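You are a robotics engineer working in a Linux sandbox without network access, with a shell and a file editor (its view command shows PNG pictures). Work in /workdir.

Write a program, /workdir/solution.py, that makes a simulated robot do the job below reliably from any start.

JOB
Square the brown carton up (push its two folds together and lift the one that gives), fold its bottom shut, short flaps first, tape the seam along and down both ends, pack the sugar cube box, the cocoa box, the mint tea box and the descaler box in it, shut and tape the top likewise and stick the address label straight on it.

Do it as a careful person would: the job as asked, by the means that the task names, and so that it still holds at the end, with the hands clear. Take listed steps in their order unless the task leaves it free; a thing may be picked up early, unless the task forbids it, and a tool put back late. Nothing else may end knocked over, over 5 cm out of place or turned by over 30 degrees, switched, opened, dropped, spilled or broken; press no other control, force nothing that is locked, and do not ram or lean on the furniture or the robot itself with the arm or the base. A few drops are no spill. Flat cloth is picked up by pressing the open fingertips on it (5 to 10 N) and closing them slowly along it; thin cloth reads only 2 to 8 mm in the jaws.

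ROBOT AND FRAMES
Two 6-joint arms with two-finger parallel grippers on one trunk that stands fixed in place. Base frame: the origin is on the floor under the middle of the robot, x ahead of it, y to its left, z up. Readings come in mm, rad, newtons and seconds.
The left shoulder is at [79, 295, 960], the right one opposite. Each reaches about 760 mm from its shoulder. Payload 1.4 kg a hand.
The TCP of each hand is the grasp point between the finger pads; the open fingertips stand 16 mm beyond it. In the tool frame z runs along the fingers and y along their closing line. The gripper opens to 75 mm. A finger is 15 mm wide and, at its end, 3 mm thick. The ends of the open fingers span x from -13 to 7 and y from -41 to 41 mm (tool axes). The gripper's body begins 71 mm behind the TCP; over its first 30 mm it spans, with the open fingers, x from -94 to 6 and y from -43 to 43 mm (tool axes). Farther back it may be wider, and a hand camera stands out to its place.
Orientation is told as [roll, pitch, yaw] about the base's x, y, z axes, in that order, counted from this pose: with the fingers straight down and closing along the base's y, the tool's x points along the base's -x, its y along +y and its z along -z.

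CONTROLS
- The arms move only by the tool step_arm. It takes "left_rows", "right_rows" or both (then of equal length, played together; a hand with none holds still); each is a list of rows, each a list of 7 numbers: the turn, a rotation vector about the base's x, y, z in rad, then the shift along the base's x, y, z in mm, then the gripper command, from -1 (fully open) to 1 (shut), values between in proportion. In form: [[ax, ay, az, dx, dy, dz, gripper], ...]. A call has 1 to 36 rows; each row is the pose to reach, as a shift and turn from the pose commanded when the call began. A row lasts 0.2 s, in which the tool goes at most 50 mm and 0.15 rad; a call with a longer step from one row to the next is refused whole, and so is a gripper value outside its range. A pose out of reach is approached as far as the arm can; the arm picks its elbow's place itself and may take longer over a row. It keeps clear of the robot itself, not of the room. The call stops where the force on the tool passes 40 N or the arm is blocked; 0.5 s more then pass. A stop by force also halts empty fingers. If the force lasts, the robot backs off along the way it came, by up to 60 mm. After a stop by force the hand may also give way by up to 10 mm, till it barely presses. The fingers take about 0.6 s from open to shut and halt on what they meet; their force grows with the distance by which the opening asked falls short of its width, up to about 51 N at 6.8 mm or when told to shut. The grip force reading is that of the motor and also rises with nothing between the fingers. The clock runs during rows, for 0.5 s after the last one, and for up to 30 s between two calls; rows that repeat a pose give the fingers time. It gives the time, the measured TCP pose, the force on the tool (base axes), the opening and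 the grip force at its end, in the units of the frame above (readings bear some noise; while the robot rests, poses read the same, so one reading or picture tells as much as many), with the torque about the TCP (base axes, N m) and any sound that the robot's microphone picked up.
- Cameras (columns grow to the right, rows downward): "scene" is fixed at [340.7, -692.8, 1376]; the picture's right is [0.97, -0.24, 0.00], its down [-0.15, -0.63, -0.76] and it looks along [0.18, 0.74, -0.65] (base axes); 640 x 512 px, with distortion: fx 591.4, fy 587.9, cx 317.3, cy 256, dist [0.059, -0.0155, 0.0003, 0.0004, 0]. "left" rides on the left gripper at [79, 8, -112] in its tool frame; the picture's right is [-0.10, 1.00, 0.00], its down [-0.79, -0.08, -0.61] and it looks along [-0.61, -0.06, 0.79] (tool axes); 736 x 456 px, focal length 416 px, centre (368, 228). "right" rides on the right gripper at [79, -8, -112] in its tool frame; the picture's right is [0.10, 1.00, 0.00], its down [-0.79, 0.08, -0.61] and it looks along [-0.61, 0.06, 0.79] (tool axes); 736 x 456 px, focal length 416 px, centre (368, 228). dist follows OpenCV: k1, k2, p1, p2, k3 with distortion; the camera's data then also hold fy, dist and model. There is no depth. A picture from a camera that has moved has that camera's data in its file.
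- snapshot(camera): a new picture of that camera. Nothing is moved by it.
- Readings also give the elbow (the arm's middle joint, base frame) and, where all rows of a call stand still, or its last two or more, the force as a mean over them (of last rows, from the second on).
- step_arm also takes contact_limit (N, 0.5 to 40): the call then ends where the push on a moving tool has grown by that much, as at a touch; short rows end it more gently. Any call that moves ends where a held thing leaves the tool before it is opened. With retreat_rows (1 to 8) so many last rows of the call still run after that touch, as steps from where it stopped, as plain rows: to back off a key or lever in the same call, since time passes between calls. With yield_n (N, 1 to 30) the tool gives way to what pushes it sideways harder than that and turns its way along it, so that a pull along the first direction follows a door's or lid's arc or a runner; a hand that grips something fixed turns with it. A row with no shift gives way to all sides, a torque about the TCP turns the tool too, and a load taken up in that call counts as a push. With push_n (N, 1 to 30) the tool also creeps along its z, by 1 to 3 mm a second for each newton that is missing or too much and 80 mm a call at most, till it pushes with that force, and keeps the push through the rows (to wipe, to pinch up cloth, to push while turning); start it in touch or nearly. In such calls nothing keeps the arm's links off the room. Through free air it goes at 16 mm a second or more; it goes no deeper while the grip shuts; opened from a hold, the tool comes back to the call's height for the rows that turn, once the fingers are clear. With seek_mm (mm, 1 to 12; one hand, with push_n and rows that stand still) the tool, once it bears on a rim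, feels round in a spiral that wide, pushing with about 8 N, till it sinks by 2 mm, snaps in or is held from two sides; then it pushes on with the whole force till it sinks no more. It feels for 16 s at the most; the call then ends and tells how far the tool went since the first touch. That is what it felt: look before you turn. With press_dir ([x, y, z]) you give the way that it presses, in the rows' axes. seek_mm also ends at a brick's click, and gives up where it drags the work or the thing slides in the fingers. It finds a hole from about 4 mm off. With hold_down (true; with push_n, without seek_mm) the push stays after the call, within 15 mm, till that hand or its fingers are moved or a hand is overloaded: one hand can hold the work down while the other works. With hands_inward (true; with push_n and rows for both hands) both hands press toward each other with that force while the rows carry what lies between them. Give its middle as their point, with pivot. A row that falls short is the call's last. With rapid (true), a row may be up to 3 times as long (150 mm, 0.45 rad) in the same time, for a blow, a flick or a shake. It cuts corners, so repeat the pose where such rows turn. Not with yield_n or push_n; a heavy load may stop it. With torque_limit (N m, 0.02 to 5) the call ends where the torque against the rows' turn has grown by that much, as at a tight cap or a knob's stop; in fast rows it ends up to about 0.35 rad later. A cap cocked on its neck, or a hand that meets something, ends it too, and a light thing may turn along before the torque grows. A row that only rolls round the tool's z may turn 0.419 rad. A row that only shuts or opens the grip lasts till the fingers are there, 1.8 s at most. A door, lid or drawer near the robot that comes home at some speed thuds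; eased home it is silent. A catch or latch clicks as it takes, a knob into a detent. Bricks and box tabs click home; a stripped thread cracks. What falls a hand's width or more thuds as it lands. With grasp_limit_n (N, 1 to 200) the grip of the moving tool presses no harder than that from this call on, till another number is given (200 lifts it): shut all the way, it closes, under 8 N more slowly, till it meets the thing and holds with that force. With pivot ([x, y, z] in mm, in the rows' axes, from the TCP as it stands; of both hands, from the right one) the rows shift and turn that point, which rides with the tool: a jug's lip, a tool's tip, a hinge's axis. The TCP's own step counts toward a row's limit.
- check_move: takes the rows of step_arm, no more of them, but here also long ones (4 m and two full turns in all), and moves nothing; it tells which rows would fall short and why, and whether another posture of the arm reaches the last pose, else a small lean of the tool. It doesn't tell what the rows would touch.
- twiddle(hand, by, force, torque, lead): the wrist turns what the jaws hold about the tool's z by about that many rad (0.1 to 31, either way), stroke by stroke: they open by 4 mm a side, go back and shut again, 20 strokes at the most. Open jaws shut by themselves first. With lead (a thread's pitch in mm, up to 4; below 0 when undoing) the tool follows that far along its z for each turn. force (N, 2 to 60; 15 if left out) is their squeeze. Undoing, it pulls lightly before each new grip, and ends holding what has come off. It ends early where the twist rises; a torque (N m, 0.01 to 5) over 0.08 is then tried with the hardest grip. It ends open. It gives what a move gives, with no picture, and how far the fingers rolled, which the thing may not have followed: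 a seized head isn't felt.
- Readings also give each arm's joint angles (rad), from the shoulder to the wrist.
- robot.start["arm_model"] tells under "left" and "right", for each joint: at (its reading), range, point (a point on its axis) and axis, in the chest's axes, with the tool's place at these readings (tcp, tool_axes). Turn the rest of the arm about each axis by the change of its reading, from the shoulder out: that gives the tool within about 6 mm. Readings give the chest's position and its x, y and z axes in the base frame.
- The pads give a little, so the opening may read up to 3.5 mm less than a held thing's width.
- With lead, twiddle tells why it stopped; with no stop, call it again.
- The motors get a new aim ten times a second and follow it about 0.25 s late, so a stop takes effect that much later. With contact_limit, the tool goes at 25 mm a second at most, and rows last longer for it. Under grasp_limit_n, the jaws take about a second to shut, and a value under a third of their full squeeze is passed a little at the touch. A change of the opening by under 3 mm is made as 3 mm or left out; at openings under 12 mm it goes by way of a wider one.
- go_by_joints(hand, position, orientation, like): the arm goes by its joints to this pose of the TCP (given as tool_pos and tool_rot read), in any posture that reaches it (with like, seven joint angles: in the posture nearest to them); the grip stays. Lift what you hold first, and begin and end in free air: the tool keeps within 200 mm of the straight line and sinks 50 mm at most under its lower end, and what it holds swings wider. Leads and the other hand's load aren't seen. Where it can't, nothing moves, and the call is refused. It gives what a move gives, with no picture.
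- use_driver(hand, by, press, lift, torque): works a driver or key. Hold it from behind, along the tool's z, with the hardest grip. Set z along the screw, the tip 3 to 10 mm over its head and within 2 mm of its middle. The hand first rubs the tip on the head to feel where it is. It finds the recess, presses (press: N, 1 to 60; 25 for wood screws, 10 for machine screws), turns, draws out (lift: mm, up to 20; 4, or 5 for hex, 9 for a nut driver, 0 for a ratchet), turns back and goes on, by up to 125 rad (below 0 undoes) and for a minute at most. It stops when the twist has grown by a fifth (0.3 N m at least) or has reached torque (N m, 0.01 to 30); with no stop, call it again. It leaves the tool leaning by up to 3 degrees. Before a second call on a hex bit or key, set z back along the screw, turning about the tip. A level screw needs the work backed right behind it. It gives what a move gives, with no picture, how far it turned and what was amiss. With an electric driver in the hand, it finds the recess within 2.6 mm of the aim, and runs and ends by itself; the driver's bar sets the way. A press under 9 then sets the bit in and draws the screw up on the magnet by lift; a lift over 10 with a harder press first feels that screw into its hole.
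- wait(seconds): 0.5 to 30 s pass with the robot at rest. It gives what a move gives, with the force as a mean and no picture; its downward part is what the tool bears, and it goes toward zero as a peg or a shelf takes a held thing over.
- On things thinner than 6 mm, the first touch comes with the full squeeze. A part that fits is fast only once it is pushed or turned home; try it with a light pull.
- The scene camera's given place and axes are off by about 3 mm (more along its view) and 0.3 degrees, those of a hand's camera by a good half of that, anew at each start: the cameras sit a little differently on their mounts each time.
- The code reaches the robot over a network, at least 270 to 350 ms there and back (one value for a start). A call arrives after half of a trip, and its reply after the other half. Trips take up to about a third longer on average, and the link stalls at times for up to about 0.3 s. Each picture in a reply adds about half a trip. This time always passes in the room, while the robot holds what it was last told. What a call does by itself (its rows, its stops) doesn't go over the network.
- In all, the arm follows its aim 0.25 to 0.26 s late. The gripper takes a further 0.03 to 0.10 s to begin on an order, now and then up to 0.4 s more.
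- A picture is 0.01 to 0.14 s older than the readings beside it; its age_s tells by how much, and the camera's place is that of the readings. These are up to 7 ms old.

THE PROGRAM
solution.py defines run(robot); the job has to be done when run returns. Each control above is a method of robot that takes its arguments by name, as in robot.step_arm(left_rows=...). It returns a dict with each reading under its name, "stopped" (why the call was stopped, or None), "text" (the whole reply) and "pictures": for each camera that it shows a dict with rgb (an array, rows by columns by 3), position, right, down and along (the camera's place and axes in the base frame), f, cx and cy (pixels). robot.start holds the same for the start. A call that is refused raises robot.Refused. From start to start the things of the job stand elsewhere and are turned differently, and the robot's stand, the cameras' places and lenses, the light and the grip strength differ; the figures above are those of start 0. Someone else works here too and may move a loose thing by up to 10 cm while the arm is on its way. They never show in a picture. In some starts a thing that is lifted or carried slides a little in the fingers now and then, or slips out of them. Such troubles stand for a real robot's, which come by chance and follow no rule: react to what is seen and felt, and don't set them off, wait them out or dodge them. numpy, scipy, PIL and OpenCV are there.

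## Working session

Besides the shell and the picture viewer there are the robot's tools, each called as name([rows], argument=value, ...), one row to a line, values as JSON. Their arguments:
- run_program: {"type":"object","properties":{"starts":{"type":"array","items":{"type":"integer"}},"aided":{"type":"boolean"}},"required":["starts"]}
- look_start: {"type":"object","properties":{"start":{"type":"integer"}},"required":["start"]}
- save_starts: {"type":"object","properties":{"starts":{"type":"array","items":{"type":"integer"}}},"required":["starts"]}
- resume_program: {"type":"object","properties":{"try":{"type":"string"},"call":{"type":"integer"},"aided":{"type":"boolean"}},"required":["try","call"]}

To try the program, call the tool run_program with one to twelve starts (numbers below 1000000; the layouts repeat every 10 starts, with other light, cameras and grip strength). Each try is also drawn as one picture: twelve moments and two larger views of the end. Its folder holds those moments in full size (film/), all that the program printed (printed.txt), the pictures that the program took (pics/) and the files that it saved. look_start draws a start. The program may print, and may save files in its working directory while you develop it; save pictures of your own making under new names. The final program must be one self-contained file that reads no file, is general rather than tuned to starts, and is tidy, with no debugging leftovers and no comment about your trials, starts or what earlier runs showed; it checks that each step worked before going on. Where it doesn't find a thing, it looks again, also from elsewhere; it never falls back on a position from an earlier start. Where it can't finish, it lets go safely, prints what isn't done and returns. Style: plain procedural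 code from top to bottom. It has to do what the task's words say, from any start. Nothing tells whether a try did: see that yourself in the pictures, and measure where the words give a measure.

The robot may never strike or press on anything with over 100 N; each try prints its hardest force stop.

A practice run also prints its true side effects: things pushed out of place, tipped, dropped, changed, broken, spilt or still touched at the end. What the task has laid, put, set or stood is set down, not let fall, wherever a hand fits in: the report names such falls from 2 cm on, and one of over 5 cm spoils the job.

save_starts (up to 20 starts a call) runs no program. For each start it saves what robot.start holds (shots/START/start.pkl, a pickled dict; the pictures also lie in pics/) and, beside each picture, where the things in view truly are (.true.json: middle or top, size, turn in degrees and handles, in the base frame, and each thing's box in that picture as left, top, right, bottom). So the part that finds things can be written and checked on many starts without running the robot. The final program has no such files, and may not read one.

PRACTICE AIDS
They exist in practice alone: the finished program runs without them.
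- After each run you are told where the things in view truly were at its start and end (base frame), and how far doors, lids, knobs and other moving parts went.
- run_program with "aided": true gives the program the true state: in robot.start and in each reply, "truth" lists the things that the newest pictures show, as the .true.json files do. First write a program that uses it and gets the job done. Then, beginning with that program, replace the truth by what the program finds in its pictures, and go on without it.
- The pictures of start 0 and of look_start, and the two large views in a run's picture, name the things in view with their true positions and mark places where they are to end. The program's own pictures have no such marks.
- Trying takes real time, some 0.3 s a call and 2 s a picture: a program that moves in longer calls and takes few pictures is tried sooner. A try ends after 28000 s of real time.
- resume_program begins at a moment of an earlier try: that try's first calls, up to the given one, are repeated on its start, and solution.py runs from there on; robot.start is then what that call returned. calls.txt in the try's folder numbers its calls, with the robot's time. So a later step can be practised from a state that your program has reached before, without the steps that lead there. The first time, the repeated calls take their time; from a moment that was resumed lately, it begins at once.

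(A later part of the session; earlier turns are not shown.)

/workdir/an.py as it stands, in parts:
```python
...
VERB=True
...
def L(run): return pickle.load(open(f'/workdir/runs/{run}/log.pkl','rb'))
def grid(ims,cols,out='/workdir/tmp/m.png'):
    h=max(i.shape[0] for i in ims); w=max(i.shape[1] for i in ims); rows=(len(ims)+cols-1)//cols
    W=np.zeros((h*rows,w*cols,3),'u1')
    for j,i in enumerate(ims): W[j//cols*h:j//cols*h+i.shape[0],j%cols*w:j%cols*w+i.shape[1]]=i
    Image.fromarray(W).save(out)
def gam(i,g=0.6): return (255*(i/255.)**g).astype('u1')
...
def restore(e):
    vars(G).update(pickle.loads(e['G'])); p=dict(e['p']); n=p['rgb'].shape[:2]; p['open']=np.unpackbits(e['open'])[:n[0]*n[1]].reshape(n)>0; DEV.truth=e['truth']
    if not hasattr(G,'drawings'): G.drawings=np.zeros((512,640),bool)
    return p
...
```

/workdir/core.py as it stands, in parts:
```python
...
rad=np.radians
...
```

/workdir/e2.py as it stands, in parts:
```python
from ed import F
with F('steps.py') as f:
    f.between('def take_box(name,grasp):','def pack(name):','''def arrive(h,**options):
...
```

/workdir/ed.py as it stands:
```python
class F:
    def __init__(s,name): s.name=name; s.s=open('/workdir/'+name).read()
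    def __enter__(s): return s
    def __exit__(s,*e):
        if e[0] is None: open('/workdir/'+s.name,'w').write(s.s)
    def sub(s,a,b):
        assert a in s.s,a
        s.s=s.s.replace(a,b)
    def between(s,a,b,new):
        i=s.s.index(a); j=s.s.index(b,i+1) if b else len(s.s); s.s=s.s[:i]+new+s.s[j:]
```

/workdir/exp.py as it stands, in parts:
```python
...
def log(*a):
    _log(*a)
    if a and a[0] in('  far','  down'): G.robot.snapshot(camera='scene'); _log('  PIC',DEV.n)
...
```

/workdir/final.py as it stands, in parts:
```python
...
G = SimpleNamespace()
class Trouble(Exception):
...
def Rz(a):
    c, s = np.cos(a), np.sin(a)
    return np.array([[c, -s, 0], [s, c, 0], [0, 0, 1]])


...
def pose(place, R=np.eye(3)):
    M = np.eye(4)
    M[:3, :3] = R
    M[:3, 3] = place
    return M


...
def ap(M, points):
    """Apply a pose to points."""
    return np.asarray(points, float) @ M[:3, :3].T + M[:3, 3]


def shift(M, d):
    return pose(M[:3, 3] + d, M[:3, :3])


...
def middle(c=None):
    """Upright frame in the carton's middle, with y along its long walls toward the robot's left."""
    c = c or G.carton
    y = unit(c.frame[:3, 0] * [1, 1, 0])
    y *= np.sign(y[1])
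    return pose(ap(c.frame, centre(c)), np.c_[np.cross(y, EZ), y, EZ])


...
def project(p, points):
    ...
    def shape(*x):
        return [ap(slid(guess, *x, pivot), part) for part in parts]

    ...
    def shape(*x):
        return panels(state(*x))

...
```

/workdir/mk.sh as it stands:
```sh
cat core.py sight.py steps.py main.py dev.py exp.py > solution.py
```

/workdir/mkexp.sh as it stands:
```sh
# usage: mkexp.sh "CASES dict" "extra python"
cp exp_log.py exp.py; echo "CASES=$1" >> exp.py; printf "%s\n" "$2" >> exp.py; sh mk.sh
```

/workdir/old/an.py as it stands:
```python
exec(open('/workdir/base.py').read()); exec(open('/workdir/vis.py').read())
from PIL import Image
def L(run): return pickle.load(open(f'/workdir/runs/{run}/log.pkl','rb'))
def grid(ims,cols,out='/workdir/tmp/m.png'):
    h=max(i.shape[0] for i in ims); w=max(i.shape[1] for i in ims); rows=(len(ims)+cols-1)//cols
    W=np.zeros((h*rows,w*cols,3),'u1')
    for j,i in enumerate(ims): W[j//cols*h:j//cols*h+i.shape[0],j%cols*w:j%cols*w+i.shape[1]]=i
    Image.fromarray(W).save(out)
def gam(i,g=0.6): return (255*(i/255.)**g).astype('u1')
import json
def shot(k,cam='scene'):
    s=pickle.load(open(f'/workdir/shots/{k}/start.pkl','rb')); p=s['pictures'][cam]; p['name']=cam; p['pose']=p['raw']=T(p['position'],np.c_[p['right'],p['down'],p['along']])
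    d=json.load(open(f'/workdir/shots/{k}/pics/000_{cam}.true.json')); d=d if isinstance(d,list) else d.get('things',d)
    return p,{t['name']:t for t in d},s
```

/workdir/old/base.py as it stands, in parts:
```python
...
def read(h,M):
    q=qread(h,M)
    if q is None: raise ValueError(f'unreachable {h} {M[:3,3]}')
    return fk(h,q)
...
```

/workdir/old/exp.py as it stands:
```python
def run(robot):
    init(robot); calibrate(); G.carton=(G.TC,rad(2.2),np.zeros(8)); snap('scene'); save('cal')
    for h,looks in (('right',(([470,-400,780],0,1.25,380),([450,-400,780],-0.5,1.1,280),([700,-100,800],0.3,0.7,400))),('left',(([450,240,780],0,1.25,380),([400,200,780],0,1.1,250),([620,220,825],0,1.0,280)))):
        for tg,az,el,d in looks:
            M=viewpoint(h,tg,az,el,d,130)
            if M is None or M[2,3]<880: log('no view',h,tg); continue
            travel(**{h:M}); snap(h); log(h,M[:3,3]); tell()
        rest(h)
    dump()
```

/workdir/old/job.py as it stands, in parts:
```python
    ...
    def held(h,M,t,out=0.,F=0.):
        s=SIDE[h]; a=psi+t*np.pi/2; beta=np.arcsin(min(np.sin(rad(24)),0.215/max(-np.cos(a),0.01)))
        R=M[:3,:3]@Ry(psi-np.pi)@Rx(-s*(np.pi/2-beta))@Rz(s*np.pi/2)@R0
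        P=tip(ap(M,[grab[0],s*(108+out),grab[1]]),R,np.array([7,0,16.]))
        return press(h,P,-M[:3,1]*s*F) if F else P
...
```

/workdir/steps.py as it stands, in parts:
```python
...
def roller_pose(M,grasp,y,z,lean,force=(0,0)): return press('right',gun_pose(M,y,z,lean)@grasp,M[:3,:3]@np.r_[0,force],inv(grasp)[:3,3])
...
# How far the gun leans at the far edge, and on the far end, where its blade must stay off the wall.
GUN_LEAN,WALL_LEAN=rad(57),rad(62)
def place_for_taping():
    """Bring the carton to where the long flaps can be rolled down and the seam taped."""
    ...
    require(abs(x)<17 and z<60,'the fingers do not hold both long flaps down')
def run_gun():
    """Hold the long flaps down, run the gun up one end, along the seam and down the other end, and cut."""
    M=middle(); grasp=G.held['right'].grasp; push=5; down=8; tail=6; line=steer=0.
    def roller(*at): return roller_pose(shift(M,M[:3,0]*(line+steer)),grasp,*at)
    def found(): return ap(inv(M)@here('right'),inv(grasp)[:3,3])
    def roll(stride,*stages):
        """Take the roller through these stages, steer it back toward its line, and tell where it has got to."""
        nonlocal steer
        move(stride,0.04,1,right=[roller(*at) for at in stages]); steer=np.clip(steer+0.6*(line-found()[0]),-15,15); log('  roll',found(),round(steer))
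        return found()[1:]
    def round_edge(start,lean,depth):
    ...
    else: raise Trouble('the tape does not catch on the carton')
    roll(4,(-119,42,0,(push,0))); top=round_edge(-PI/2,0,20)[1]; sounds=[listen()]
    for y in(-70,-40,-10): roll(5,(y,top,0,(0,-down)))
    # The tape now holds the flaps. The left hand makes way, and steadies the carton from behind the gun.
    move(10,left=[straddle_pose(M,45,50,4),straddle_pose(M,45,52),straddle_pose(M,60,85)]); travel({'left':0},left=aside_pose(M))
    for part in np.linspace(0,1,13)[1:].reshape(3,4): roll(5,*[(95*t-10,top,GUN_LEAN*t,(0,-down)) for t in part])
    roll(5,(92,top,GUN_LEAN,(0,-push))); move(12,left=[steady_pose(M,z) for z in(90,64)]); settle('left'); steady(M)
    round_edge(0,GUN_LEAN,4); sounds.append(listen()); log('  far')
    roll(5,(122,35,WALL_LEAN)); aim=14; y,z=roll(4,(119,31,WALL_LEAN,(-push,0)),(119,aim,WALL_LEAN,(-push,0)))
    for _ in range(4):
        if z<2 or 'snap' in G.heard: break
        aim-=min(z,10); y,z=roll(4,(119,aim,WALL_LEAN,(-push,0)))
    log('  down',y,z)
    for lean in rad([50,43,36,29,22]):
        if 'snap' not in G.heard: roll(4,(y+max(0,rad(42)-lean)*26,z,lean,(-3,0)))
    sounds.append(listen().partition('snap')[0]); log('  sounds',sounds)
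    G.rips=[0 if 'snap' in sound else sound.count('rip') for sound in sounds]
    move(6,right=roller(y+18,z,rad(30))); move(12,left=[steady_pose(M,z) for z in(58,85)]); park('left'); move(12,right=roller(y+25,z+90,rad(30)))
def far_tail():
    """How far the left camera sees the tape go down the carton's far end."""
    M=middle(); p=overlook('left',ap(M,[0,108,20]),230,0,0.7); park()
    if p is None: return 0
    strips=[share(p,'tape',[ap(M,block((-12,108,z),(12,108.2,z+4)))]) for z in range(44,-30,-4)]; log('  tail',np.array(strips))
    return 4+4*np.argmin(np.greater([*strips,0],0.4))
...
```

resume_program(try="187_start1015", call=205)

```text
start 1015: the program ran to its end; ended at 818 s after 96 calls; force stops 0; side effects: none; picture: runs/188_start1015/film.png
truly, at the start (base frame, mm): brown carton middle [508.0, -119.0, 752.0], turned -74.0 degrees; sugar cube box middle [424.0, 153.0, 768.0], turned 20.0 degrees; brown carton inside top [465.0, -131.0, 828.0], turned -74.0 degrees; cocoa box middle [412.0, 259.0, 770.0], turned -13.0 degrees; mint tea box middle [537.0, 156.0, 770.0], turned -15.0 degrees; descaler box middle [534.0, 264.0, 765.0], turned -2.0 degrees; address label middle [668.0, 182.0, 825.0], turned -69.0 degrees; brown carton left bottom flap middle [418.0, -113.0, 758.0], turned to 0.0 degrees (shut 90.0, open 0.0); brown carton front bottom flap middle [423.0, -143.0, 752.0], turned to 0.0 degrees (shut 90.0, open 0.0); brown carton left wall middle [500.0, -90.0, 758.0], turned to 2.0 degrees (shut 90.0, open 0.0); brown carton back bottom flap middle [464.0, -287.0, 761.0], turned to 0.0 degrees (shut 90.0, open 0.0); brown carton right bottom flap middle [477.0, -315.0, 754.0], turned to -0.0 degrees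 (shut 90.0, open 0.0); brown carton back wall middle [550.0, -263.0, 761.0], turned to 178.0 degrees (shut 90.0, open 0.0); brown carton left top flap middle [582.0, -66.0, 758.0], turned to 0.0 degrees (shut 90.0, open 0.0); brown carton front top flap middle [594.0, -94.0, 752.0], turned to 0.0 degrees (shut 90.0, open 0.0); brown carton right wall middle [558.0, -292.0, 754.0], turned to 2.0 degrees (shut 90.0, open 0.0)
truly, at the end (base frame, mm): brown carton middle [450.0, -150.0, 876.0], turned -31.0 degrees; brown carton inside top [490.0, -85.0, 921.0], turned -31.0 degrees; cocoa box middle [412.0, 259.0, 770.0], turned -13.0 degrees; descaler box middle [534.0, 264.0, 765.0], turned -2.0 degrees; address label middle [668.0, 182.0, 825.0], turned -69.0 degrees; teal t-shirt middle [488.0, 492.0, 799.0], its own corners (two of the hem, then the upper outer ends) [[495.0, 400.0, 758.0], [470.0, 503.0, 757.0], [611.0, 412.0, 767.0], [428.0, 425.0, 756.0]], the middle of its top edge [519.0, 601.0, 759.0], 12% lying open; kit crate middle [510.0, 501.0, 792.0], turned 0.0 degrees; red tape gun middle [516.0, -512.0, 779.0], turned 41.0 degrees; brown carton front bottom flap middle [470.0, -118.0, 927.0], turned to 90.3 degrees (shut 90.0, open 0.0)
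truly, parts that move: brown carton left bottom flap turns from 90 (shut) to 0 (open) degrees: 0 at the start, 0 to 156 on the way, 94.6 at the end; brown carton front bottom flap turns from 90 (shut) to 0 (open) degrees: 0 at the start, -5.3 to 90.5 on the way, 90.3 at the end; brown carton left wall turns from 90 (shut) to 0 (open) degrees: 2 at the start, 2 to 135 on the way, 87.7 at the end; brown carton back bottom flap turns from 90 (shut) to 0 (open) degrees: 0 at the start, -5.1 to 90.6 on the way, 90.6 at the end; brown carton right bottom flap turns from 90 (shut) to 0 (open) degrees: -0 at the start, -0 to 164.1 on the way, 99.6 at the end; brown carton back wall turns from 90 (shut) to 0 (open) degrees: 178 at the start, 45 to 178 on the way, 92.3 at the end; brown carton left top flap turns from 90 (shut) to 0 (open) degrees: 0 at the start, 0 to 4.6 on the way, 1 at the end; brown carton front top flap turns from 90 (shut) to 0 (open) degrees: 0 at the start, -0.3 to 1.3 on the way, 0.6 at the end
```

```bash
cd /workdir; cat > far.sh <<'E'
grep -v "fold_lean\|best of" runs/$1/dbg.txt | awk '/PIC steady/{f=1} f{print} /sounds/{f=0} /TAIL|TROUBLE|Trouble/' | cut -c1-130 | awk '/^#/{l=$0; next} /roll/{print l,$0; l=""; next} {if(l)print l; l=""; print}'
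E
sh far.sh 188_start1015;  grep -v "fold_lean\|best of" runs/187_start1017/dbg.txt | awk '/^== 9 /{f=1} f' | grep -v "^  locate \|SEE .* box\|SEE label\|^  carton" | cut -c1-150 | sed -n 10,150p
```

```text
  PIC steady 268
#270 t=742 R [ 307.6   64.1 1067. ] e=[ 6.2 -1.9 38.6] F=[-1.1 -1.6 -0.8] w=21.8;    roll [ 6.3 95.3 57.4] 5
#271 t=743 R [ 299.    66.  1067.3] e=[ 3.8  0.2 37.3] F=[ 2.7  3.  -2.7] w=21.8;    roll [  3.9 103.3  57.8] 3
#272 t=745 R [ 290.4   69.  1066.7] e=[ 2.9  0.7 35.3] F=[ 2.3  4.9 -1.5] w=21.8;    roll [  1.9 112.   57.2] 2
#273 t=746 R [ 280.8   72.8 1056. ] e=[ 1.   0.6 23.6] F=[ 1.   0.  -1.9] w=21.8;    roll [ -3.8 125.6  43.4] 4
  far
  PIC 274
#275 t=749 R [ 262.6   89.4 1019.8] e=[-1.3 -0.6  6.8] F=[ 1.3  0.1 -1.3] w=21.8;    roll [  5.1 123.8  39.3] 1
#276 t=753 R [267.4  81.4 998.6] e=[-17.   14.1  10.8] F=[-3.5  2.6 -0.6] w=21.8;    roll [ -2.8 113.2  22.1] 2
#277 t=755 R [268.1  83.3 989.1] e=[-17.4  14.6  11.4] F=[-3.7  2.8 -0.4] w=21.8;    roll [ -1.  113.4  13.2] 3
#278 t=756 R [268.5  83.9 979.3] e=[-17.3  14.9  11.6] F=[-4.3  2.9 -0.5] w=21.8;    roll [ -0.3 113.2   3.6] 3
#279 t=758 R [268.5  83.8 975.3] e=[-17.4  14.7  11.2] F=[-4.4  3.  -1.4] w=21.8;    roll [ -0.3 113.2  -0.4] 3
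  down 113.16896269082622 -0.42016417500691716
  PIC 280
#281 t=763 R [ 300.9   62.3 1024.7] e=[-15.7  10.7   1.5] F=[-4.   2.5 -8.2] w=21.8;    roll [  2.8 115.2   0.4] 2
#282 t=765 R [ 315.2   51.  1041.8] e=[-16.4  11.3   3.1] F=[-4.2  3.  -7. ] w=21.8;    roll [  3.3 115.6   3.5] 0
#283 t=768 R [ 329.2   39.8 1055.7] e=[-16.5  11.6   3.6] F=[-3.6  3.2 -7.4] w=21.8; ['heard: snap']   roll [  3.7 117.8   5.7] -2
  sounds [' rip, rip rip', ' rip rip rip rip, rip rip, rip rip, rip', ' ']
  TAIL 4
    if not condition: raise Trouble(complaint)
<run_path>.Trouble: the tape does not go down the far end
#278 t=752 R [ 510.8 -542.2  805.6] e=[ 1.7  1.7 -6.4] F=[ 4.2 -2.6 -6.2] w=21.9; 
  route right 1 8 lack 1 
#279 t=760 R [ 640.7 -172.3 1175.6] e=[-2.   2.5  3.5] F=[-0.2  0.2 -2.1] w=21.9; 
#280 t=766 L [ 458.5  -51.1 1014. ] e=[-3.5 -2.3  1.8] F=[-2.   1.8 -0.9] w=75.0; 
  gun aside 10 score 15.2
#282 t=768 R [ 655.8 -171.4 1088.6] e=[-0.8  1.3  5.6] F=[ 1.8 -0.2 -2.2] w=21.9; 
  SEE carton [500. -77. 877.] 143 sk 87 [ 46 103  37  97   0   0   0   0]
#284 t=771 L [ 463.   -50.2 1008.2] e=[ 1.  -1.2 -4.1] F=[ 0.  -0.2 -0.2] w=75.0; 
#285 t=772 L [ 460.8  -47.4 1005.1] e=[-1.4  1.9 -7.5] F=[-4.5  4.9 -3. ] w=75.0; 
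#286 t=773 L [ 462.9  -49.5 1018.1] e=[ 1.1 -0.5  5.9] F=[-4.8  3.7 -3.9] w=75.0; 
#287 t=774 L [463.6 -48.8 984.9] e=[ 1.4  0.5 -9.6] F=[ 6.9 -5.2  3.6] w=75.0; 
#288 t=776 L [462.5 -49.9 991.9] e=[ 0.5 -0.8 -2.5] F=[ 6.9 -5.5  3.4] w=75.0; 
#289 t=777 L [462.4 -48.7 994.2] e=[ 0.4  0.4 -0.2] F=[ 7.4 -5.1  1.3] w=75.0; 
#290 t=779 L [460.4 -49.2 985.7] e=[ 0.8 -2.4  9.3] F=[ 4.4 -3.8  2.3] w=72.0; 
#291 t=780 L [461.4 -46.9 969.1] e=[ 9.3 -7.1 19.7] F=[ 6.6 -5.2  7.9] w=64.0; 
#292 t=782 L [461.6 -46.3 960.3] e=[ 18.1 -14.7  37.1] F=[ 4.  -2.4  9.4] w=54.0; 
#293 t=784 L [461.6 -45.7 950.9] e=[ 24.5 -20.1  46. ] F=[ 4.8 -4.1 11.7] w=44.6; 
#294 t=785 L [460.9 -43.8 939.5] e=[ 30.4 -24.3  50.4] F=[-4.8  2.5  6.1] w=37.2; 
#295 t=786 L [459.8 -43.8 938.2] e=[ 35.8 -30.4  60.4] F=[ 2.8 -3.5 13.1] w=34.8; 
  SEE carton [498. -78. 877.] 144 sk 87 [90 90 90 90  0  0  0  0]
  straddle 5.034006089454656 43.79869587560999
#297 t=788 R [ 640.4 -157.6 1067.5] e=[ 2.7  2.1 -5.5] F=[ 6.4  0.2 -3.8] w=21.9; 
#298 t=790 R [ 638.1 -158.9 1077.4] e=[0.4 0.7 4.5] F=[ 4.9  0.2 -3.2] w=21.9; 
#299 t=791 R [ 636.5 -158.1 1071. ] e=[-1.3  1.5 -2. ] F=[10.2 -1.9 -3.1] w=21.9; 
#300 t=792 R [ 636.5 -159.3 1070.2] e=[-1.2  0.3 -2.8] F=[ 0.7 -0.1 -6.3] w=21.9; 
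#301 t=796 R [ 627.3 -154.5 1067.8] e=[ 22.8 -24.8  17.7] F=[ 5.2 -2.9 -3.1] w=21.9; ['heard: rip']
  roll [  -4.9 -111.5    2. ] 3
  touch [  -4.9 -111.5    2. ]
#302 t=800 R [ 631.5 -153.8 1097.2] e=[ 25.  -26.8   9.4] F=[ 4.8 -4.1 -6.4] w=21.9; ['heard: rip, rip']
  roll [  -3.3 -111.2   32.3] 5
#303 t=801 R [ 628.4 -150.6 1104.1] e=[ 18.9 -22.8  10.2] F=[ 8.2 -2.5 -4.1] w=21.9; 
  roll [   1.2 -112.    37.7] 4
#304 t=802 R [ 627.3 -151.1 1107.9] e=[ 17.6 -22.2   8.5] F=[ 3.4 -1.7 -7.5] w=21.9; 
  roll [   0.6 -111.9   41.4] 4
#305 t=804 R [ 627.1 -151.1 1111. ] e=[ 17.7 -22.    7.8] F=[ 2.8 -1.7 -5.9] w=21.9; 
  roll [   0.3 -112.    44.5] 4
#306 t=805 R [ 627.  -150.6 1113.9] e=[ 17.6 -21.2   7.5] F=[ 2.9 -1.  -7.4] w=21.9; 
  roll [   0.6 -111.4   47.4] 3
#307 t=806 R [ 624.9 -150.  1120.5] e=[ 16.1 -20.5  11.2] F=[ 2.1 -1.6 -5.4] w=21.9; 
  roll [   0.4 -107.5   54.3] 3
#308 t=808 R [ 622.1 -147.9 1121.5] e=[ 15.3 -17.6  24.8] F=[ 9.6 -2.6 -1.7] w=21.9; ['heard: rip']
  roll [  -1.1 -107.5   54.8] 4
#309 t=809 R [ 622.  -148.2 1121.7] e=[ 16.4 -19.7  21. ] F=[ 3.3 -2.7 -4.4] w=21.9; 
  roll [  -1.7 -107.1   55.1] 5
#310 t=810 R [ 621.3 -145.7 1124.3] e=[ 17.  -19.3  20.7] F=[ 3. -3. -6.] w=21.9; 
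  roll [  -0.4 -104.8   57.7] 5
#311 t=812 R [ 622.  -146.9 1122.4] e=[ 14.  -17.3  25.4] F=[ 5.2 -2.4  0.3] w=21.9; 
  roll [  -1.1 -106.6   55.8] 6
#312 t=813 R [ 621.3 -145.5 1122.4] e=[ 14.9 -18.5  22.3] F=[-1.5 -2.5 -5.3] w=21.9; 
  roll [  -0.5 -105.    55.8] 6
#313 t=814 R [ 619.  -143.9 1124.7] e=[ 15.2 -18.5  23.9] F=[ 7.8 -1.3 -2.1] w=21.9; 
  roll [  -0.5 -104.5   57.8] 6
#314 t=816 R [ 608.1 -130.  1125.8] e=[ 6.2 -6.3 20.6] F=[ 1.9  0.3 -2.1] w=21.9; 
  roll [  1.3 -76.3  61.3] 5
#315 t=819 R [ 591.6 -124.4 1123.5] e=[ 3.2 -2.7 63.6] F=[ 5.4 -0.7  4.4] w=21.9; ['heard: rip']
  roll [ -2.8 -63.4  58.1] 7
#316 t=821 R [ 570.1 -106.9 1123.9] e=[ 5.7 -3.9 65.3] F=[ 4.7 -0.6  5. ] w=21.9; ['heard: rip']
  roll [  0.6 -38.6  57.8] 7
#317 t=824 R [ 546.3  -89.3 1123.7] e=[ 7.2 -3.2 66.2] F=[ 3.9 -2.   1.5] w=21.9; ['heard: rip']
  roll [  0.8 -10.   57.3] 6
#318 t=827 L [449.7 -38.9 979.9] e=[1.4 2.2 0.6] F=[ 0.2 -0.9 -3.2] w=34.2; 
  route left 1 3 lack 0 
#319 t=831 L [557.   69.4 989.9] e=[-0.4  1.3  8.3] F=[-8.4 -0.8 -1.8] w=0.0; 
#320 t=837 R [ 469.5  -34.3 1123.4] e=[14.  -0.  85.3] F=[3.3 0.  5.1] w=21.9; ['heard: rip, rip']
  roll [-3.5 22.3 56. ] 8
#321 t=842 R [ 399.3   20.4 1102.2] e=[16.   4.3 91. ] F=[ 3.  -0.2  4.5] w=21.9; ['heard: rip, rip']
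  roll [-2.  48.7 55.2] 10
#322 t=846 R [ 337.4   68.6 1061.1] e=[13.2  3.6 73.1] F=[-0.2 -3.3  4.6] w=21.9; ['heard: rip']
  roll [-4.1 75.8 54.1] 12
#323 t=849 R [ 330.9   75.1 1063.9] e=[ 6.9 -2.9 45.2] F=[-0.1 -3.9 -0.5] w=21.9; ['heard: rip']
  roll [-0.8 84.  57.4] 12
#324 t=852 L [538.9 -22.7 951.2] e=[ 1.  -0.4  8.5] F=[0.6 0.2 1.7] w=0.0; 
#325 t=853 L [537.3 -21.9 942.2] e=[-0.8  0.4 -0.6] F=[4.8 0.1 0.9] w=0.0; 
  PIC steady 326
#327 t=857 L [537.2 -21.  932.2] e=[ 16.5 -20.9  81.1] F=[-3.  -0.4 12. ] w=0.0; 
#328 t=859 R [ 330.8   78.7 1064.7] e=[ 6.  -3.  36.5] F=[-0.1  0.6  0.8] w=21.9; 
  roll [ 7.6 86.4 57.2] 8
#329 t=860 R [ 323.3   79.3 1064.5] e=[ 5.6 -2.2 34.3] F=[ 2.9  2.8 -0.7] w=21.9; 
  roll [ 4.7 92.4 57.3] 5
#330 t=861 R [ 317.6   79.2 1064.9] e=[ 3.2 -1.3 34.2] F=[ 2.   2.7 -1.2] w=21.9; 
  roll [ 1.2 97.2 57.2] 4
#331 t=862 R [ 314.3   80.7 1064.5] e=[ 4.1 -2.1 33.3] F=[ 1.6  0.2 -2. ] w=21.9; 
  roll [  0.1 100.6  57.1] 4
#332 t=864 R [ 311.2   82.6 1064.7] e=[ 3.7 -2.3 33.1] F=[-1.5 -4.4 -0.5] w=21.9; 
  roll [ -0.1 104.5  56.9] 4
#333 t=865 R [ 310.    83.4 1064.2] e=[ 5.6 -3.8 32.5] F=[-0.2 -3.9 -0.9] w=21.9; 
  roll [ -0.8 106.   56.6] 5
#334 t=866 R [ 303.2   91.3 1051. ] e=[ 2.8  0.4 18.7] F=[-1.2 -2.9 -3.3] w=21.9; 
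  roll [ -1.3 121.8  37.8] 6
  far
  PIC 335
#336 t=869 R [ 290.9  100.4 1031.2] e=[-0.2 -2.8  1.3] F=[ 0.   0.1 -2.3] w=21.9; 
  roll [  4.  121.2  35.2] 3
#337 t=872 R [ 295.2   94.  1010.6] e=[-17.4  14.4   5.9] F=[-3.4  1.5  0.1] w=21.9; ['heard: rip']
  roll [ -2.2 111.8  17.9] 5
#338 t=874 R [ 296.5   94.4 1000. ] e=[-17.   13.8   5.4] F=[-4.1  2.9  0.2] w=21.9; 
  roll [ -1.9 110.8   7.8] 6
#339 t=876 R [296.8  94.9 992.4] e=[-17.4  13.5   5.6] F=[-3.7  3.1 -0.9] w=21.9; 
  roll [ -1.2 110.9   0.1] 6
  down 110.8774686044546 0.08684094046937219
  PIC 340
#341 t=880 R [ 321.4   78.7 1023.5] e=[-14.7  10.2   0.6] F=[-3.3  2.7 -6.6] w=21.9; 
  roll [  4.2 111.7  -1.3] 4
#342 t=882 R [ 335.5   66.  1037.3] e=[-14.4  10.7  -0.6] F=[-2.9  3.7 -7.1] w=21.9; ['heard: snap']
  roll [  3.5 111.2  -1.2] 2
  sounds [' rip, rip rip', ' rip rip rip rip, rip rip, rip rip rip', ' rip ']
#343 t=886 R [ 347.6   46.9 1027.6] e=[ -4.4  -6.4 -31.9] F=[-0.4  0.1 -1.5] w=21.9; ['stops so far: 1', 'stopped in row 10 (right hand): the arm was 
TROUBLE a move was cut short (stopped in row 10 (right hand): the arm was blocked; the commanded pose is now the measured one) [('tape_logged', 1514),
#344 t=886 R [ 341.6   42.  1000.9] e=[ -6.   -4.9 -28.2] F=[-1.3  0.7 -2.2] w=21.9; ['stops so far: 1']
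#345 t=890 L [ 558.1  -46.6 1033. ] e=[ 20.6 -22.3  94. ] F=[-10.    3.4  -3.4] w=0.0; R [ 342.6   43.1 1004.2] e=[0.9 1.1 5. ] F=[ 1.6  3.1 -1.5] w=2
#346 t=892 L [ 559.9   -7.9 1056.4] e=[ 21.5 -23.8  97.3] F=[ 7.  -3.2  1.9] w=0.0; ['stops so far: 1']
#347 t=894 R [ 340.7   41.6 1046.6] e=[-1.  -0.4  2.4] F=[ 1.7  0.9 -8.1] w=21.9; ['stops so far: 1']
  route right 2 116 lack 10 (carton gap -1 at 0.3)
#348 t=907 R [ 500.3 -497.8  877.5] e=[-7.4 45.5 60.5] F=[-9.1  6.6 -6.2] w=21.9; ['stops so far: 1']
#349 t=909 R [ 510.5 -545.5  823.7] e=[ 1.6 -2.   6.7] F=[-3.8  2.5 -4.9] w=21.9; ['stops so far: 1']
#350 t=910 R [ 509.2 -544.7  798.2] e=[ 0.2 -1.1  6.3] F=[ 0.3  0.  -2.7] w=21.9; ['stops so far: 1']
#351 t=912 R [ 506.9 -544.4  786.3] e=[-2.4 -0.5 -5.7] F=[-4.1  4.4 -3. ] w=21.9; ['stops so far: 1']
#352 t=913 R [ 510.1 -542.9  789.2] e=[ 0.9  0.9 -2.8] F=[ 1.8 -3.  -4.2] w=21.9; ['stops so far: 1']
#353 t=914 R [ 507.2 -541.   785.6] e=[-2.2  2.9 -6.5] F=[ 9.9 -6.8 -5. ] w=21.9; ['stops so far: 1']
#354 t=916 R [ 510.8 -543.4  778.6] e=[1.8 0.2 3.6] F=[ 0.9 -0.2 -3.1] w=21.9; ['stops so far: 1']
#355 t=917 R [ 509.7 -543.9  773. ] e=[ 0.6 -0.2  1. ] F=[-1.6  1.1  3. ] w=21.9; ['stops so far: 1']
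#356 t=920 R [ 510.5 -543.8  773.6] e=[ 1.4 -0.1  1.6] F=[-0.1  0.3  0.2] w=49.8; ['stops so far: 1']
#357 t=922 R [ 507.5 -541.7  836.8] e=[-1.8  2.1 -5.2] F=[-0.7  1.1 -2.9] w=49.8; ['stops so far: 1']
#358 t=928 L [ 252.4  502.1 1097. ] e=[ 23.3 -20.8  90.3] F=[2.1 1.8 1.7] w=0.0; ['stops so far: 1']
#359 t=930 R [ 242.7 -509.5  999.8] e=[-0.1  1.  -1.3] F=[ 2.1 -1.2  1.1] w=49.8; ['stops so far: 1']
  SEE carton [515. -96. 877.] 145 sk 87 [90 90 90 90  0  0  0  0]
  SEE carton [515. -96. 877.] 145 sk 87 [90 90 90 90  0  0  0  0]
  seam [1. 1. 1. 1. 1. 1. 1. 1. 1. 1. 1. 1. 1.]
#364 t=942 L [ 407.   -20.9 1071.6] e=[ 20.8 -24.4  90.1] F=[-2.9  3.8 -2.4] w=75.0; ['stops so far: 1']
#366 t=948 L [ 252.5  500.6 1098. ] e=[ 23.3 -22.3  91.3] F=[ 0.2  0.5 -0.4] w=75.0; ['stops so far: 1']
  tail [0. 0. 0. 0. 0. 0. 0. 0. 0. 0. 0. 0. 0. 0. 0. 0. 0. 0. 0.]
#367 t=954 L [ 405.5  -20.3 1070.4] e=[ 19.3 -23.8  88.9] F=[-1.8  2.8 -3.1] w=75.0; ['stops so far: 1']
#369 t=960 L [ 251.9  501.7 1098.5] e=[ 22.7 -21.2  91.7] F=[ 1.3 -0.1  0.7] w=75.0; ['stops so far: 1']
  tail [0. 0. 0. 0. 0. 0. 0. 0. 0. 0. 0. 0. 0. 0. 0. 0. 0. 0. 0.]
  TAIL 4
TROUBLE the tape does not go down the far end [('tape_logged', 1514), ('tape', 1249)]
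  SEE carton [515. -96. 877.] 145 sk 87 [90 90 90 90  0  0  0  0]
  shove [515.4 -95.6] [490. -85.] [145.4 145. ]
  route left 1 4 lack 0 
#372 t=971 L [404.5 -40.8 971. ] e=[ 19.1 -23.4  91. ] F=[-1.   1.4  0.3] w=0.0; ['stops so far: 1']
#373 t=976 R [ 626.3 -188.5  897.9] e=[1.4 0.6 3.4] F=[ 2.1 -1.   0.1] w=0.0; ['stops so far: 1']
```

```bash
cd /workdir; python3 - <<'E'
from ed import F
with F('steps.py') as f:
    f.sub("roll(4,(119,31,WALL_LEAN,(-push,0)),(119,aim,WALL_LEAN,(-push,0)))","roll(4,(119,31,WALL_LEAN,(-WALL_PUSH,0)),(119,aim,WALL_LEAN,(-WALL_PUSH,0)))")
    f.sub("y,z=roll(4,(119,aim,WALL_LEAN,(-push,0)))","y,z=roll(4,(119,aim,WALL_LEAN,(-WALL_PUSH,0)))")
    f.sub("GUN_LEAN,WALL_LEAN=rad(57),rad(62)","GUN_LEAN,WALL_LEAN=rad(57),rad(62)\nWALL_PUSH=5")
E
sh mkexp.sh "{'187_start1015/st_8':9}" "RETRY=0; WALL_PUSH=8"; sed -n 125,137p core.py; sed -n 153,161p core.py; sed -n 189,194p core.py; grep -n "adrift" *.py | grep -v "^final\|^solution" | cut -c1-220; grep -n "def travel" -A22 core.py
```

```text
        least=min(least,(q-LIMITS[:,0]).min(),(LIMITS[:,1]-q).min(),trunk.min()/100)
    return least
def toward(h,M,d):
    """M shifted by d, or by as much of that as the arm can reach."""
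    return next((shift(M,d*t) for t in np.linspace(1,0.1,10) if room(h,shift(M,d*t))>0.03),M)
def jacobian(h,q,point):
    """Metres that a point of the tool goes for each rad of each joint."""
    moved=np.array([ap(forward(h,q+d),point) for d in np.eye(6)*1e-5])
    return (moved-ap(forward(h,q),point)).T*100
def flex(h,M,force,point):
    """How far each joint's aim must lie ahead for the tool to push with this force, and the share that this is of what is allowed."""
    offsets=jacobian(h,angles(h,M),point).T@force/STIFFNESS
    return offsets,(abs(offsets)/GREATEST_FLEX).max()
def joints(h): return np.delete(G.last[h+'_joint angles'],2)
def here(h): return posed(h,joints(h))
def width(h): return G.last[h+'_gripper_width']

#### Moving
def forget_aim(h):
    """Take the arm's present pose for its aim."""
    G.sent[h]=reading(h); G.q[h]=joints(h); G.aim[h]=here(h); G.lag[h]=np.zeros(6); G.trim[h]=np.zeros(6)
def command(h,M):
def anchor(h):
    """Make the arm's aim known again after a move that was cut short."""
    M=forward(h,G.q[h]); turn=Rotation.from_matrix(M[:3,:3]@DOWN).as_euler('xyz'); G.adrift.discard(h)
    try: G.last=G.robot.go_by_joints(hand=h,position=M[:3,3].tolist(),orientation=turn.tolist())
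    except G.robot.Refused: return
    G.sent[h]=M; G.lag[h]=np.zeros(6); G.trim[h]=np.zeros(6)
core.py:184:            for h in paths: forget_aim(h); G.adrift.add(h)
core.py:191:    M=forward(h,G.q[h]); turn=Rotation.from_matrix(M[:3,:3]@DOWN).as_euler('xyz'); G.adrift.discard(h)
core.py:297:        if h in G.adrift: anchor(h)
core_v126.py:184:            for h in paths: forget_aim(h); G.adrift.add(h)
core_v126.py:191:    M=forward(h,G.q[h]); turn=Rotation.from_matrix(M[:3,:3]@DOWN).as_euler('xyz'); G.adrift.discard(h)
core_v126.py:294:        if h in G.adrift: anchor(h)
dry.py:80:    G.sent,G.q,G.aim,G.lag,G.trim,G.park,G.things,G.held,G.load,G.weight=({} for _ in range(10)); G.opening={h:75. for h in SIDE}; G.adrift=set(); G.heard=''; G.tries=0; G.taped=False; G.rise=9.; G.outcomes=[]
main.py:6:    G.opening={h:75. for h in SIDE}; G.adrift=set(); G.heard=''
main.py:27:        if h in G.adrift: anchor(h)
main_v126.py:6:    G.opening={h:75. for h in SIDE}; G.adrift=set(); G.heard=''
main_v126.py:24:        if h in G.adrift: anchor(h)
293:def travel(openings={},**goals):
294-    """Take each hand in turn to its pose, round all that is in the way."""
295-    for h,M in goals.items():
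296-        require(room(h,M)>0,f'a pose is out of reach of the {h} arm')
297-        if h in G.adrift: anchor(h)
298-        opening=openings.get(h,G.opening[h]); way=route(h,M,max(width(h),opening)); path=[]
299-        for a,b in zip(way,way[1:]):
300-            leg=[posed(h,a),posed(h,b)]
301-            while max(steps(A,B,42,0.13) for A,B in zip(leg,leg[1:]))>1:
302-                leg=[posed(h,q) for q in np.linspace(a,b,len(leg)+1+len(leg)//6)]
303-            path+=leg[1:]+leg[-1:]
304-        half=len(path)//2; path+=path[-1:]*max(0,4-half)
305-        play({h:path},{h:[G.opening[h]]*half+[opening]*(len(path)-half)})
306-def park(*hands): travel(**{h:posed(h,G.park[h]) for h in hands or SIDE if abs(G.q[h]-G.park[h]).max()>0.01})
```

resume_program(try="187_start1015", call=205)

```text
start 1015: the program ran to its end; ended at 828 s after 100 calls; force stops 0; side effects: none; picture: runs/189_start1015/film.png
truly, at the start (base frame, mm): brown carton middle [508.0, -119.0, 752.0], turned -74.0 degrees; sugar cube box middle [424.0, 153.0, 768.0], turned 20.0 degrees; brown carton inside top [465.0, -131.0, 828.0], turned -74.0 degrees; cocoa box middle [412.0, 259.0, 770.0], turned -13.0 degrees; mint tea box middle [537.0, 156.0, 770.0], turned -15.0 degrees; descaler box middle [534.0, 264.0, 765.0], turned -2.0 degrees; address label middle [668.0, 182.0, 825.0], turned -69.0 degrees; brown carton left bottom flap middle [418.0, -113.0, 758.0], turned to 0.0 degrees (shut 90.0, open 0.0); brown carton front bottom flap middle [423.0, -143.0, 752.0], turned to 0.0 degrees (shut 90.0, open 0.0); brown carton left wall middle [500.0, -90.0, 758.0], turned to 2.0 degrees (shut 90.0, open 0.0); brown carton back bottom flap middle [464.0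, -287.0, 761.0], turned to 0.0 degrees (shut 90.0, open 0.0); brown carton right bottom flap middle [477.0, -315.0, 754.0], turned to -0.0 degrees (shut 90.0, open 0.0); brown carton back wall middle [550.0, -263.0, 761.0], turned to 178.0 degrees (shut 90.0, open 0.0); brown carton left top flap middle [582.0, -66.0, 758.0], turned to 0.0 degrees (shut 90.0, open 0.0); brown carton front top flap middle [594.0, -94.0, 752.0], turned to 0.0 degrees (shut 90.0, open 0.0); brown carton right wall middle [558.0, -292.0, 754.0], turned to 2.0 degrees (shut 90.0, open 0.0)
truly, at the end (base frame, mm): brown carton middle [472.0, -168.0, 876.0], turned -27.0 degrees; sugar cube box middle [424.0, 153.0, 768.0], turned 20.0 degrees; brown carton inside top [507.0, -100.0, 921.0], turned -27.0 degrees; cocoa box middle [412.0, 259.0, 770.0], turned -13.0 degrees; descaler box middle [534.0, 264.0, 765.0], turned -2.0 degrees; address label middle [668.0, 182.0, 825.0], turned -69.0 degrees; teal t-shirt middle [488.0, 492.0, 799.0], its own corners (two of the hem, then the upper outer ends) [[495.0, 400.0, 758.0], [470.0, 503.0, 757.0], [611.0, 412.0, 767.0], [428.0, 425.0, 756.0]], the middle of its top edge [519.0, 601.0, 759.0], 12% lying open; kit crate middle [510.0, 501.0, 792.0], turned 0.0 degrees; red tape gun middle [516.0, -510.0, 779.0], turned 41.0 degrees
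truly, parts that move: brown carton left bottom flap turns from 90 (shut) to 0 (open) degrees: 0 at the start, 0 to 94.7 on the way, 94.6 at the end; brown carton front bottom flap turns from 90 (shut) to 0 (open) degrees: 0 at the start, 0 to 90.4 on the way, 90.3 at the end; brown carton left wall turns from 90 (shut) to 0 (open) degrees: 2 at the start, 2 to 87.4 on the way, 87.4 at the end; brown carton back bottom flap turns from 90 (shut) to 0 (open) degrees: 0 at the start, 0 to 90.6 on the way, 90.5 at the end; brown carton right bottom flap turns from 90 (shut) to 0 (open) degrees: -0 at the start, -0 to 99.9 on the way, 99.6 at the end; brown carton back wall turns from 90 (shut) to 0 (open) degrees: 178 at the start, 92.4 to 178 on the way, 92.6 at the end; brown carton left top flap turns from 90 (shut) to 0 (open) degrees: 0 at the start, 0 to 1.2 on the way, 1 at the end; brown carton front top flap turns from 90 (shut) to 0 (open) degrees: 0 at the start, 0 to 1.1 on the way, 0.6 at the end
```

```bash
cd /workdir; sh far.sh 189_start1015
```

```text
  PIC steady 274
#276 t=750 R [ 305.6   61.8 1064.6] e=[ 4.2 -1.  35.5] F=[ 0.5 -2.7 -1. ] w=21.8;    roll [ 5.  94.8 56.6] 6
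#277 t=752 R [ 299.3   64.6 1065.3] e=[ 4.3  1.  36.3] F=[ 2.2  1.6 -1.9] w=21.8;    roll [  5.  101.6  57.3] 3
#278 t=753 R [ 290.8   66.3 1064.8] e=[ 2.8  1.5 34.3] F=[ 2.2  2.3 -1.3] w=21.8;    roll [  3.1 109.5  56.7] 1
#279 t=754 R [ 280.    69.7 1053.7] e=[-0.7  2.1 22.3] F=[ 3.   2.1 -3. ] w=21.8;    roll [ -2.6 124.7  41.4] 3
  far
  PIC 280
#281 t=757 R [ 270.1   79.8 1035.9] e=[-1.5 -0.2  6.2] F=[ 1.7  3.1 -1.8] w=21.8;    roll [  4.  123.6  40.1] 0
#282 t=761 R [ 300.5   50.4 1028.4] e=[-2.   3.6 25.4] F=[0.4 0.1 1.4] w=21.8; ['heard: rip']   roll [-27.8  68.8  57.8] 15
#283 t=764 R [ 310.3   60.2 1023.7] e=[-1.1  1.8 30.5] F=[-2.9 -2.7  0.6] w=21.8; ['heard: rip']   roll [-15.1  63.9  57.3] 15
#284 t=765 R [ 311.    61.2 1021.7] e=[-0.5  2.9 39. ] F=[-0.2  0.8  3.3] w=21.8;    roll [-11.6  63.1  56. ] 15
#285 t=767 R [ 310.8   61.7 1019.7] e=[-0.7  3.6 47.4] F=[-0.4 -0.3  3.9] w=21.8;    roll [-9.3 61.8 56.5] 15
#286 t=769 R [ 311.5   61.3 1016.4] e=[-0.   3.3 54.5] F=[-1.3  1.1  5.3] w=21.8;    roll [-8.1 59.3 56.4] 15
  down 59.28369199942898 56.40007603639596
  PIC 287
#288 t=777 R [ 364.    28.5 1087.2] e=[-2.2 -0.4  3.3] F=[-0.3  1.7 -7.8] w=21.8; ['heard: snap']   roll [ 5.9 35.9 71.5] 11
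  sounds [' rip, rip rip', ' rip rip rip rip, rip rip, rip rip, rip', ' rip rip ']
  TAIL 4
```

```bash
cd /workdir; cat > probe.py <<'E'
import sys,re
src=open('steps.py').read(); a=src.index('def run_gun():'); b=src.index('def far_tail():'); f=src[a:b]
f=f.replace("def roller(*at): return roller_pose(shift(M,M[:3,0]*(line+steer)),grasp,*at)","def roller(*at): return roller_pose(shift(M,M[:3,0]*(line+steer))@pose([0,115,0],Rz(rad(DEV.yaw)))@pose([0,-115,0]),grasp,*at)")
f=f.replace("    M=middle(); grasp=G.held","    DEV.yaw=0; M=middle(); grasp=G.held")
i=f.index("    roll(5,(122,35,WALL_LEAN))"); j=f.index("    log('  down'")
f=f[:i]+f"""    roll(5,(122,35,WALL_LEAN))
    for DEV.yaw,zz,lean,force in {sys.argv[1]}:
        log('  probe',DEV.yaw,zz,lean,force); y,z=roll(4,(119,zz,rad(lean),(-force,0)))
"""+f[j:]
print('RETRY=0\n'+f)
E
sh mkexp.sh "{'187_start1015/st_8':9}" "$(python3 probe.py '[(0,25,62,3),(0,14,62,5),(0,8,62,8),(6,4,62,5),(-6,0,62,5),(0,-4,69,5)]')"
```

```text
(no output)
```

resume_program(try="187_start1015", call=205)

```text
start 1015: the program ran to its end; ended at 818 s after 95 calls; force stops 0; side effects: none; picture: runs/190_start1015/film.png
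truly, at the start (base frame, mm): brown carton middle [508.0, -119.0, 752.0], turned -74.0 degrees; sugar cube box middle [424.0, 153.0, 768.0], turned 20.0 degrees; brown carton inside top [465.0, -131.0, 828.0], turned -74.0 degrees; cocoa box middle [412.0, 259.0, 770.0], turned -13.0 degrees; mint tea box middle [537.0, 156.0, 770.0], turned -15.0 degrees; descaler box middle [534.0, 264.0, 765.0], turned -2.0 degrees; address label middle [668.0, 182.0, 825.0], turned -69.0 degrees; brown carton left bottom flap middle [418.0, -113.0, 758.0], turned to 0.0 degrees (shut 90.0, open 0.0); brown carton front bottom flap middle [423.0, -143.0, 752.0], turned to 0.0 degrees (shut 90.0, open 0.0); brown carton left wall middle [500.0, -90.0, 758.0], turned to 2.0 degrees (shut 90.0, open 0.0); brown carton back bottom flap middle [464.0, -287.0, 761.0], turned to 0.0 degrees (shut 90.0, open 0.0); brown carton right bottom flap middle [477.0, -315.0, 754.0], turned to -0.0 degrees (shut 90.0, open 0.0); brown carton back wall middle [550.0, -263.0, 761.0], turned to 178.0 degrees (shut 90.0, open 0.0); brown carton left top flap middle [582.0, -66.0, 758.0], turned to 0.0 degrees (shut 90.0, open 0.0); brown carton front top flap middle [594.0, -94.0, 752.0], turned to 0.0 degrees (shut 90.0, open 0.0); brown carton right wall middle [558.0, -292.0, 754.0], turned to 2.0 degrees (shut 90.0, open 0.0)
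truly, at the end (base frame, mm): brown carton middle [479.0, -171.0, 876.0], turned -26.0 degrees; sugar cube box middle [424.0, 153.0, 768.0], turned 20.0 degrees; brown carton inside top [513.0, -103.0, 921.0], turned -26.0 degrees; cocoa box middle [412.0, 259.0, 770.0], turned -13.0 degrees; descaler box middle [534.0, 264.0, 765.0], turned -2.0 degrees; address label middle [668.0, 182.0, 825.0], turned -69.0 degrees; teal t-shirt middle [488.0, 492.0, 799.0], its own corners (two of the hem, then the upper outer ends) [[495.0, 400.0, 758.0], [470.0, 503.0, 757.0], [611.0, 412.0, 767.0], [428.0, 425.0, 756.0]], the middle of its top edge [519.0, 601.0, 759.0], 12% lying open; kit crate middle [510.0, 501.0, 792.0], turned 0.0 degrees; red tape gun middle [516.0, -510.0, 779.0], turned 42.0 degrees
truly, parts that move: brown carton left bottom flap turns from 90 (shut) to 0 (open) degrees: 0 at the start, 0 to 94.7 on the way, 94.6 at the end; brown carton front bottom flap turns from 90 (shut) to 0 (open) degrees: 0 at the start, 0 to 90.5 on the way, 90.3 at the end; brown carton left wall turns from 90 (shut) to 0 (open) degrees: 2 at the start, 2 to 88.5 on the way, 88.5 at the end; brown carton back bottom flap turns from 90 (shut) to 0 (open) degrees: 0 at the start, 0 to 90.7 on the way, 90.6 at the end; brown carton right bottom flap turns from 90 (shut) to 0 (open) degrees: -0 at the start, -0 to 99.9 on the way, 99.7 at the end; brown carton back wall turns from 90 (shut) to 0 (open) degrees: 178 at the start, 91.5 to 178 on the way, 91.5 at the end; brown carton left top flap turns from 90 (shut) to 0 (open) degrees: 0 at the start, 0 to 1.2 on the way, 1 at the end; brown carton front top flap turns from 90 (shut) to 0 (open) degrees: 0 at the start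, 0 to 1 on the way, 0.5 at the end
```

```bash
cd /workdir; sh far.sh 190_start1015
```

```text
  PIC steady 266
#268 t=739 R [ 311.5   65.1 1063.2] e=[ 5.4 -2.7 34.1] F=[-0.9 -2.6 -0.3] w=21.8;    roll [ 5.2 91.4 56.9] 9
#269 t=741 R [ 307.2   65.8 1064.2] e=[ 5.1 -1.  35.1] F=[ 2.   3.  -0.5] w=21.8;    roll [ 5.  95.4 57.6] 6
#270 t=742 R [ 301.7   66.  1063.9] e=[ 4.3 -0.5 33.4] F=[ 1.3  0.5 -0.4] w=21.8;    roll [ 3.1 99.9 57.3] 4
#271 t=743 R [ 296.5   67.3 1064.2] e=[ 3.8 -0.2 33.5] F=[2.5 3.3 0.6] w=21.8;    roll [  1.6 105.   57.6] 3
#272 t=744 R [ 290.7   70.1 1063.5] e=[ 2.6  0.5 31.8] F=[ 2.2  3.  -2.6] w=21.8;    roll [  0.8 111.2  57. ] 3
#273 t=746 R [ 283.4   74.3 1059.9] e=[ 0.6  1.5 28.1] F=[-0.1  0.  -1.5] w=21.8;    roll [  0.2 123.1  49.7] 3
  far
  PIC 274
#275 t=748 R [ 271.3   84.2 1033.7] e=[-3.4  1.6  3.8] F=[ 0.   0.3 -1.2] w=21.8;    roll [  5.5 125.9  37.9] 0
  probe 0 25 62 3
#276 t=751 R [ 272.5   79.5 1028.1] e=[-15.1  12.4  10.9] F=[-3.1  1.6  0.2] w=21.8;    roll [  2.8 121.6  33. ] -2
  probe 0 14 62 5
#277 t=753 R [ 275.7   74.9 1014.1] e=[-18.6  16.9   9.1] F=[-3.5  2.7 -1.2] w=21.8;    roll [ -3.6 113.5  23.3] 0
  probe 0 8 62 8
#278 t=755 R [ 289.9   62.9 1003.9] e=[-15.9  14.9   6.6] F=[-4.2  2.1 -0.5] w=21.8; ['heard: snap, rip']   roll [-20.1  90.   23.4] 12
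  probe 6 4 62 5
#279 t=757 R [ 288.2   62.4 1003.8] e=[-4.7  3.4  4.5] F=[ 0.4  3.7 -5.4] w=21.8;    roll [-2.9 91.1 19.8] 14
  probe -6 0 62 5
#280 t=760 R [305.8  85.8 989.7] e=[-7.5  4.6  0.9] F=[-2.4 -3.4 -3.9] w=21.8;    roll [-8.  94.6  7.3] 15
  probe 0 -4 69 5
#281 t=762 R [288.4  82.7 971.5] e=[-3.9  3.   3.9] F=[ 0.   1.1 -1.5] w=21.8;    roll [-5.8 93.4  7.1] 15
  down 93.35760316298288 7.073201451573198
  PIC 282
  sounds [' rip, rip rip', ' rip rip rip rip, rip rip, rip rip rip', ' ']
  TAIL 4
    if not condition: raise Trouble(complaint)
<run_path>.Trouble: the tape does not go down the far end
```

```bash
cd /workdir; python3 - <<'E'
exec(open('an.py').read()); VERB=False
out=[]
for run in('187_start135','187_start133','187_start139','187_start136'):
    for e in L(run):
        if e['stage'] in(8,9,21) and e['p']['rgb'].shape[1]==736 and len(out)<8:
            p=restore(e); p=p or e['p']
            B=G.things['tape gun']
            if G.held['right']: continue
            u=project(p,ap(B,[[0,0,0.]]))[0]
            if not(20<u[0]<716 and 20<u[1]<330): continue
            X,Y=np.meshgrid(np.arange(-80,40,0.25),np.arange(70,-40,-0.25))
            px=project(p,ap(B,np.c_[X.ravel(),Y.ravel(),np.full(X.size,25.)])).reshape(*X.shape,2).astype('f4')
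            i=cv2.remap(gam(p['rgb'],0.5),px[...,0],px[...,1],cv2.INTER_CUBIC)
            for x in range(-80,40,20): i[:,(x+80)*4]=(0,255,0) if x==0 else (0,120,0)
            for y in range(-20,70,20): i[(70-y)*4]=(0,255,0) if y==0 else (0,120,0)
            out.append(i)
grid(out,4); print(len(out))
E
```

```text
Traceback (most recent call last):
  File "<stdin>", line 7, in <module>
KeyError: 'tape gun'
```

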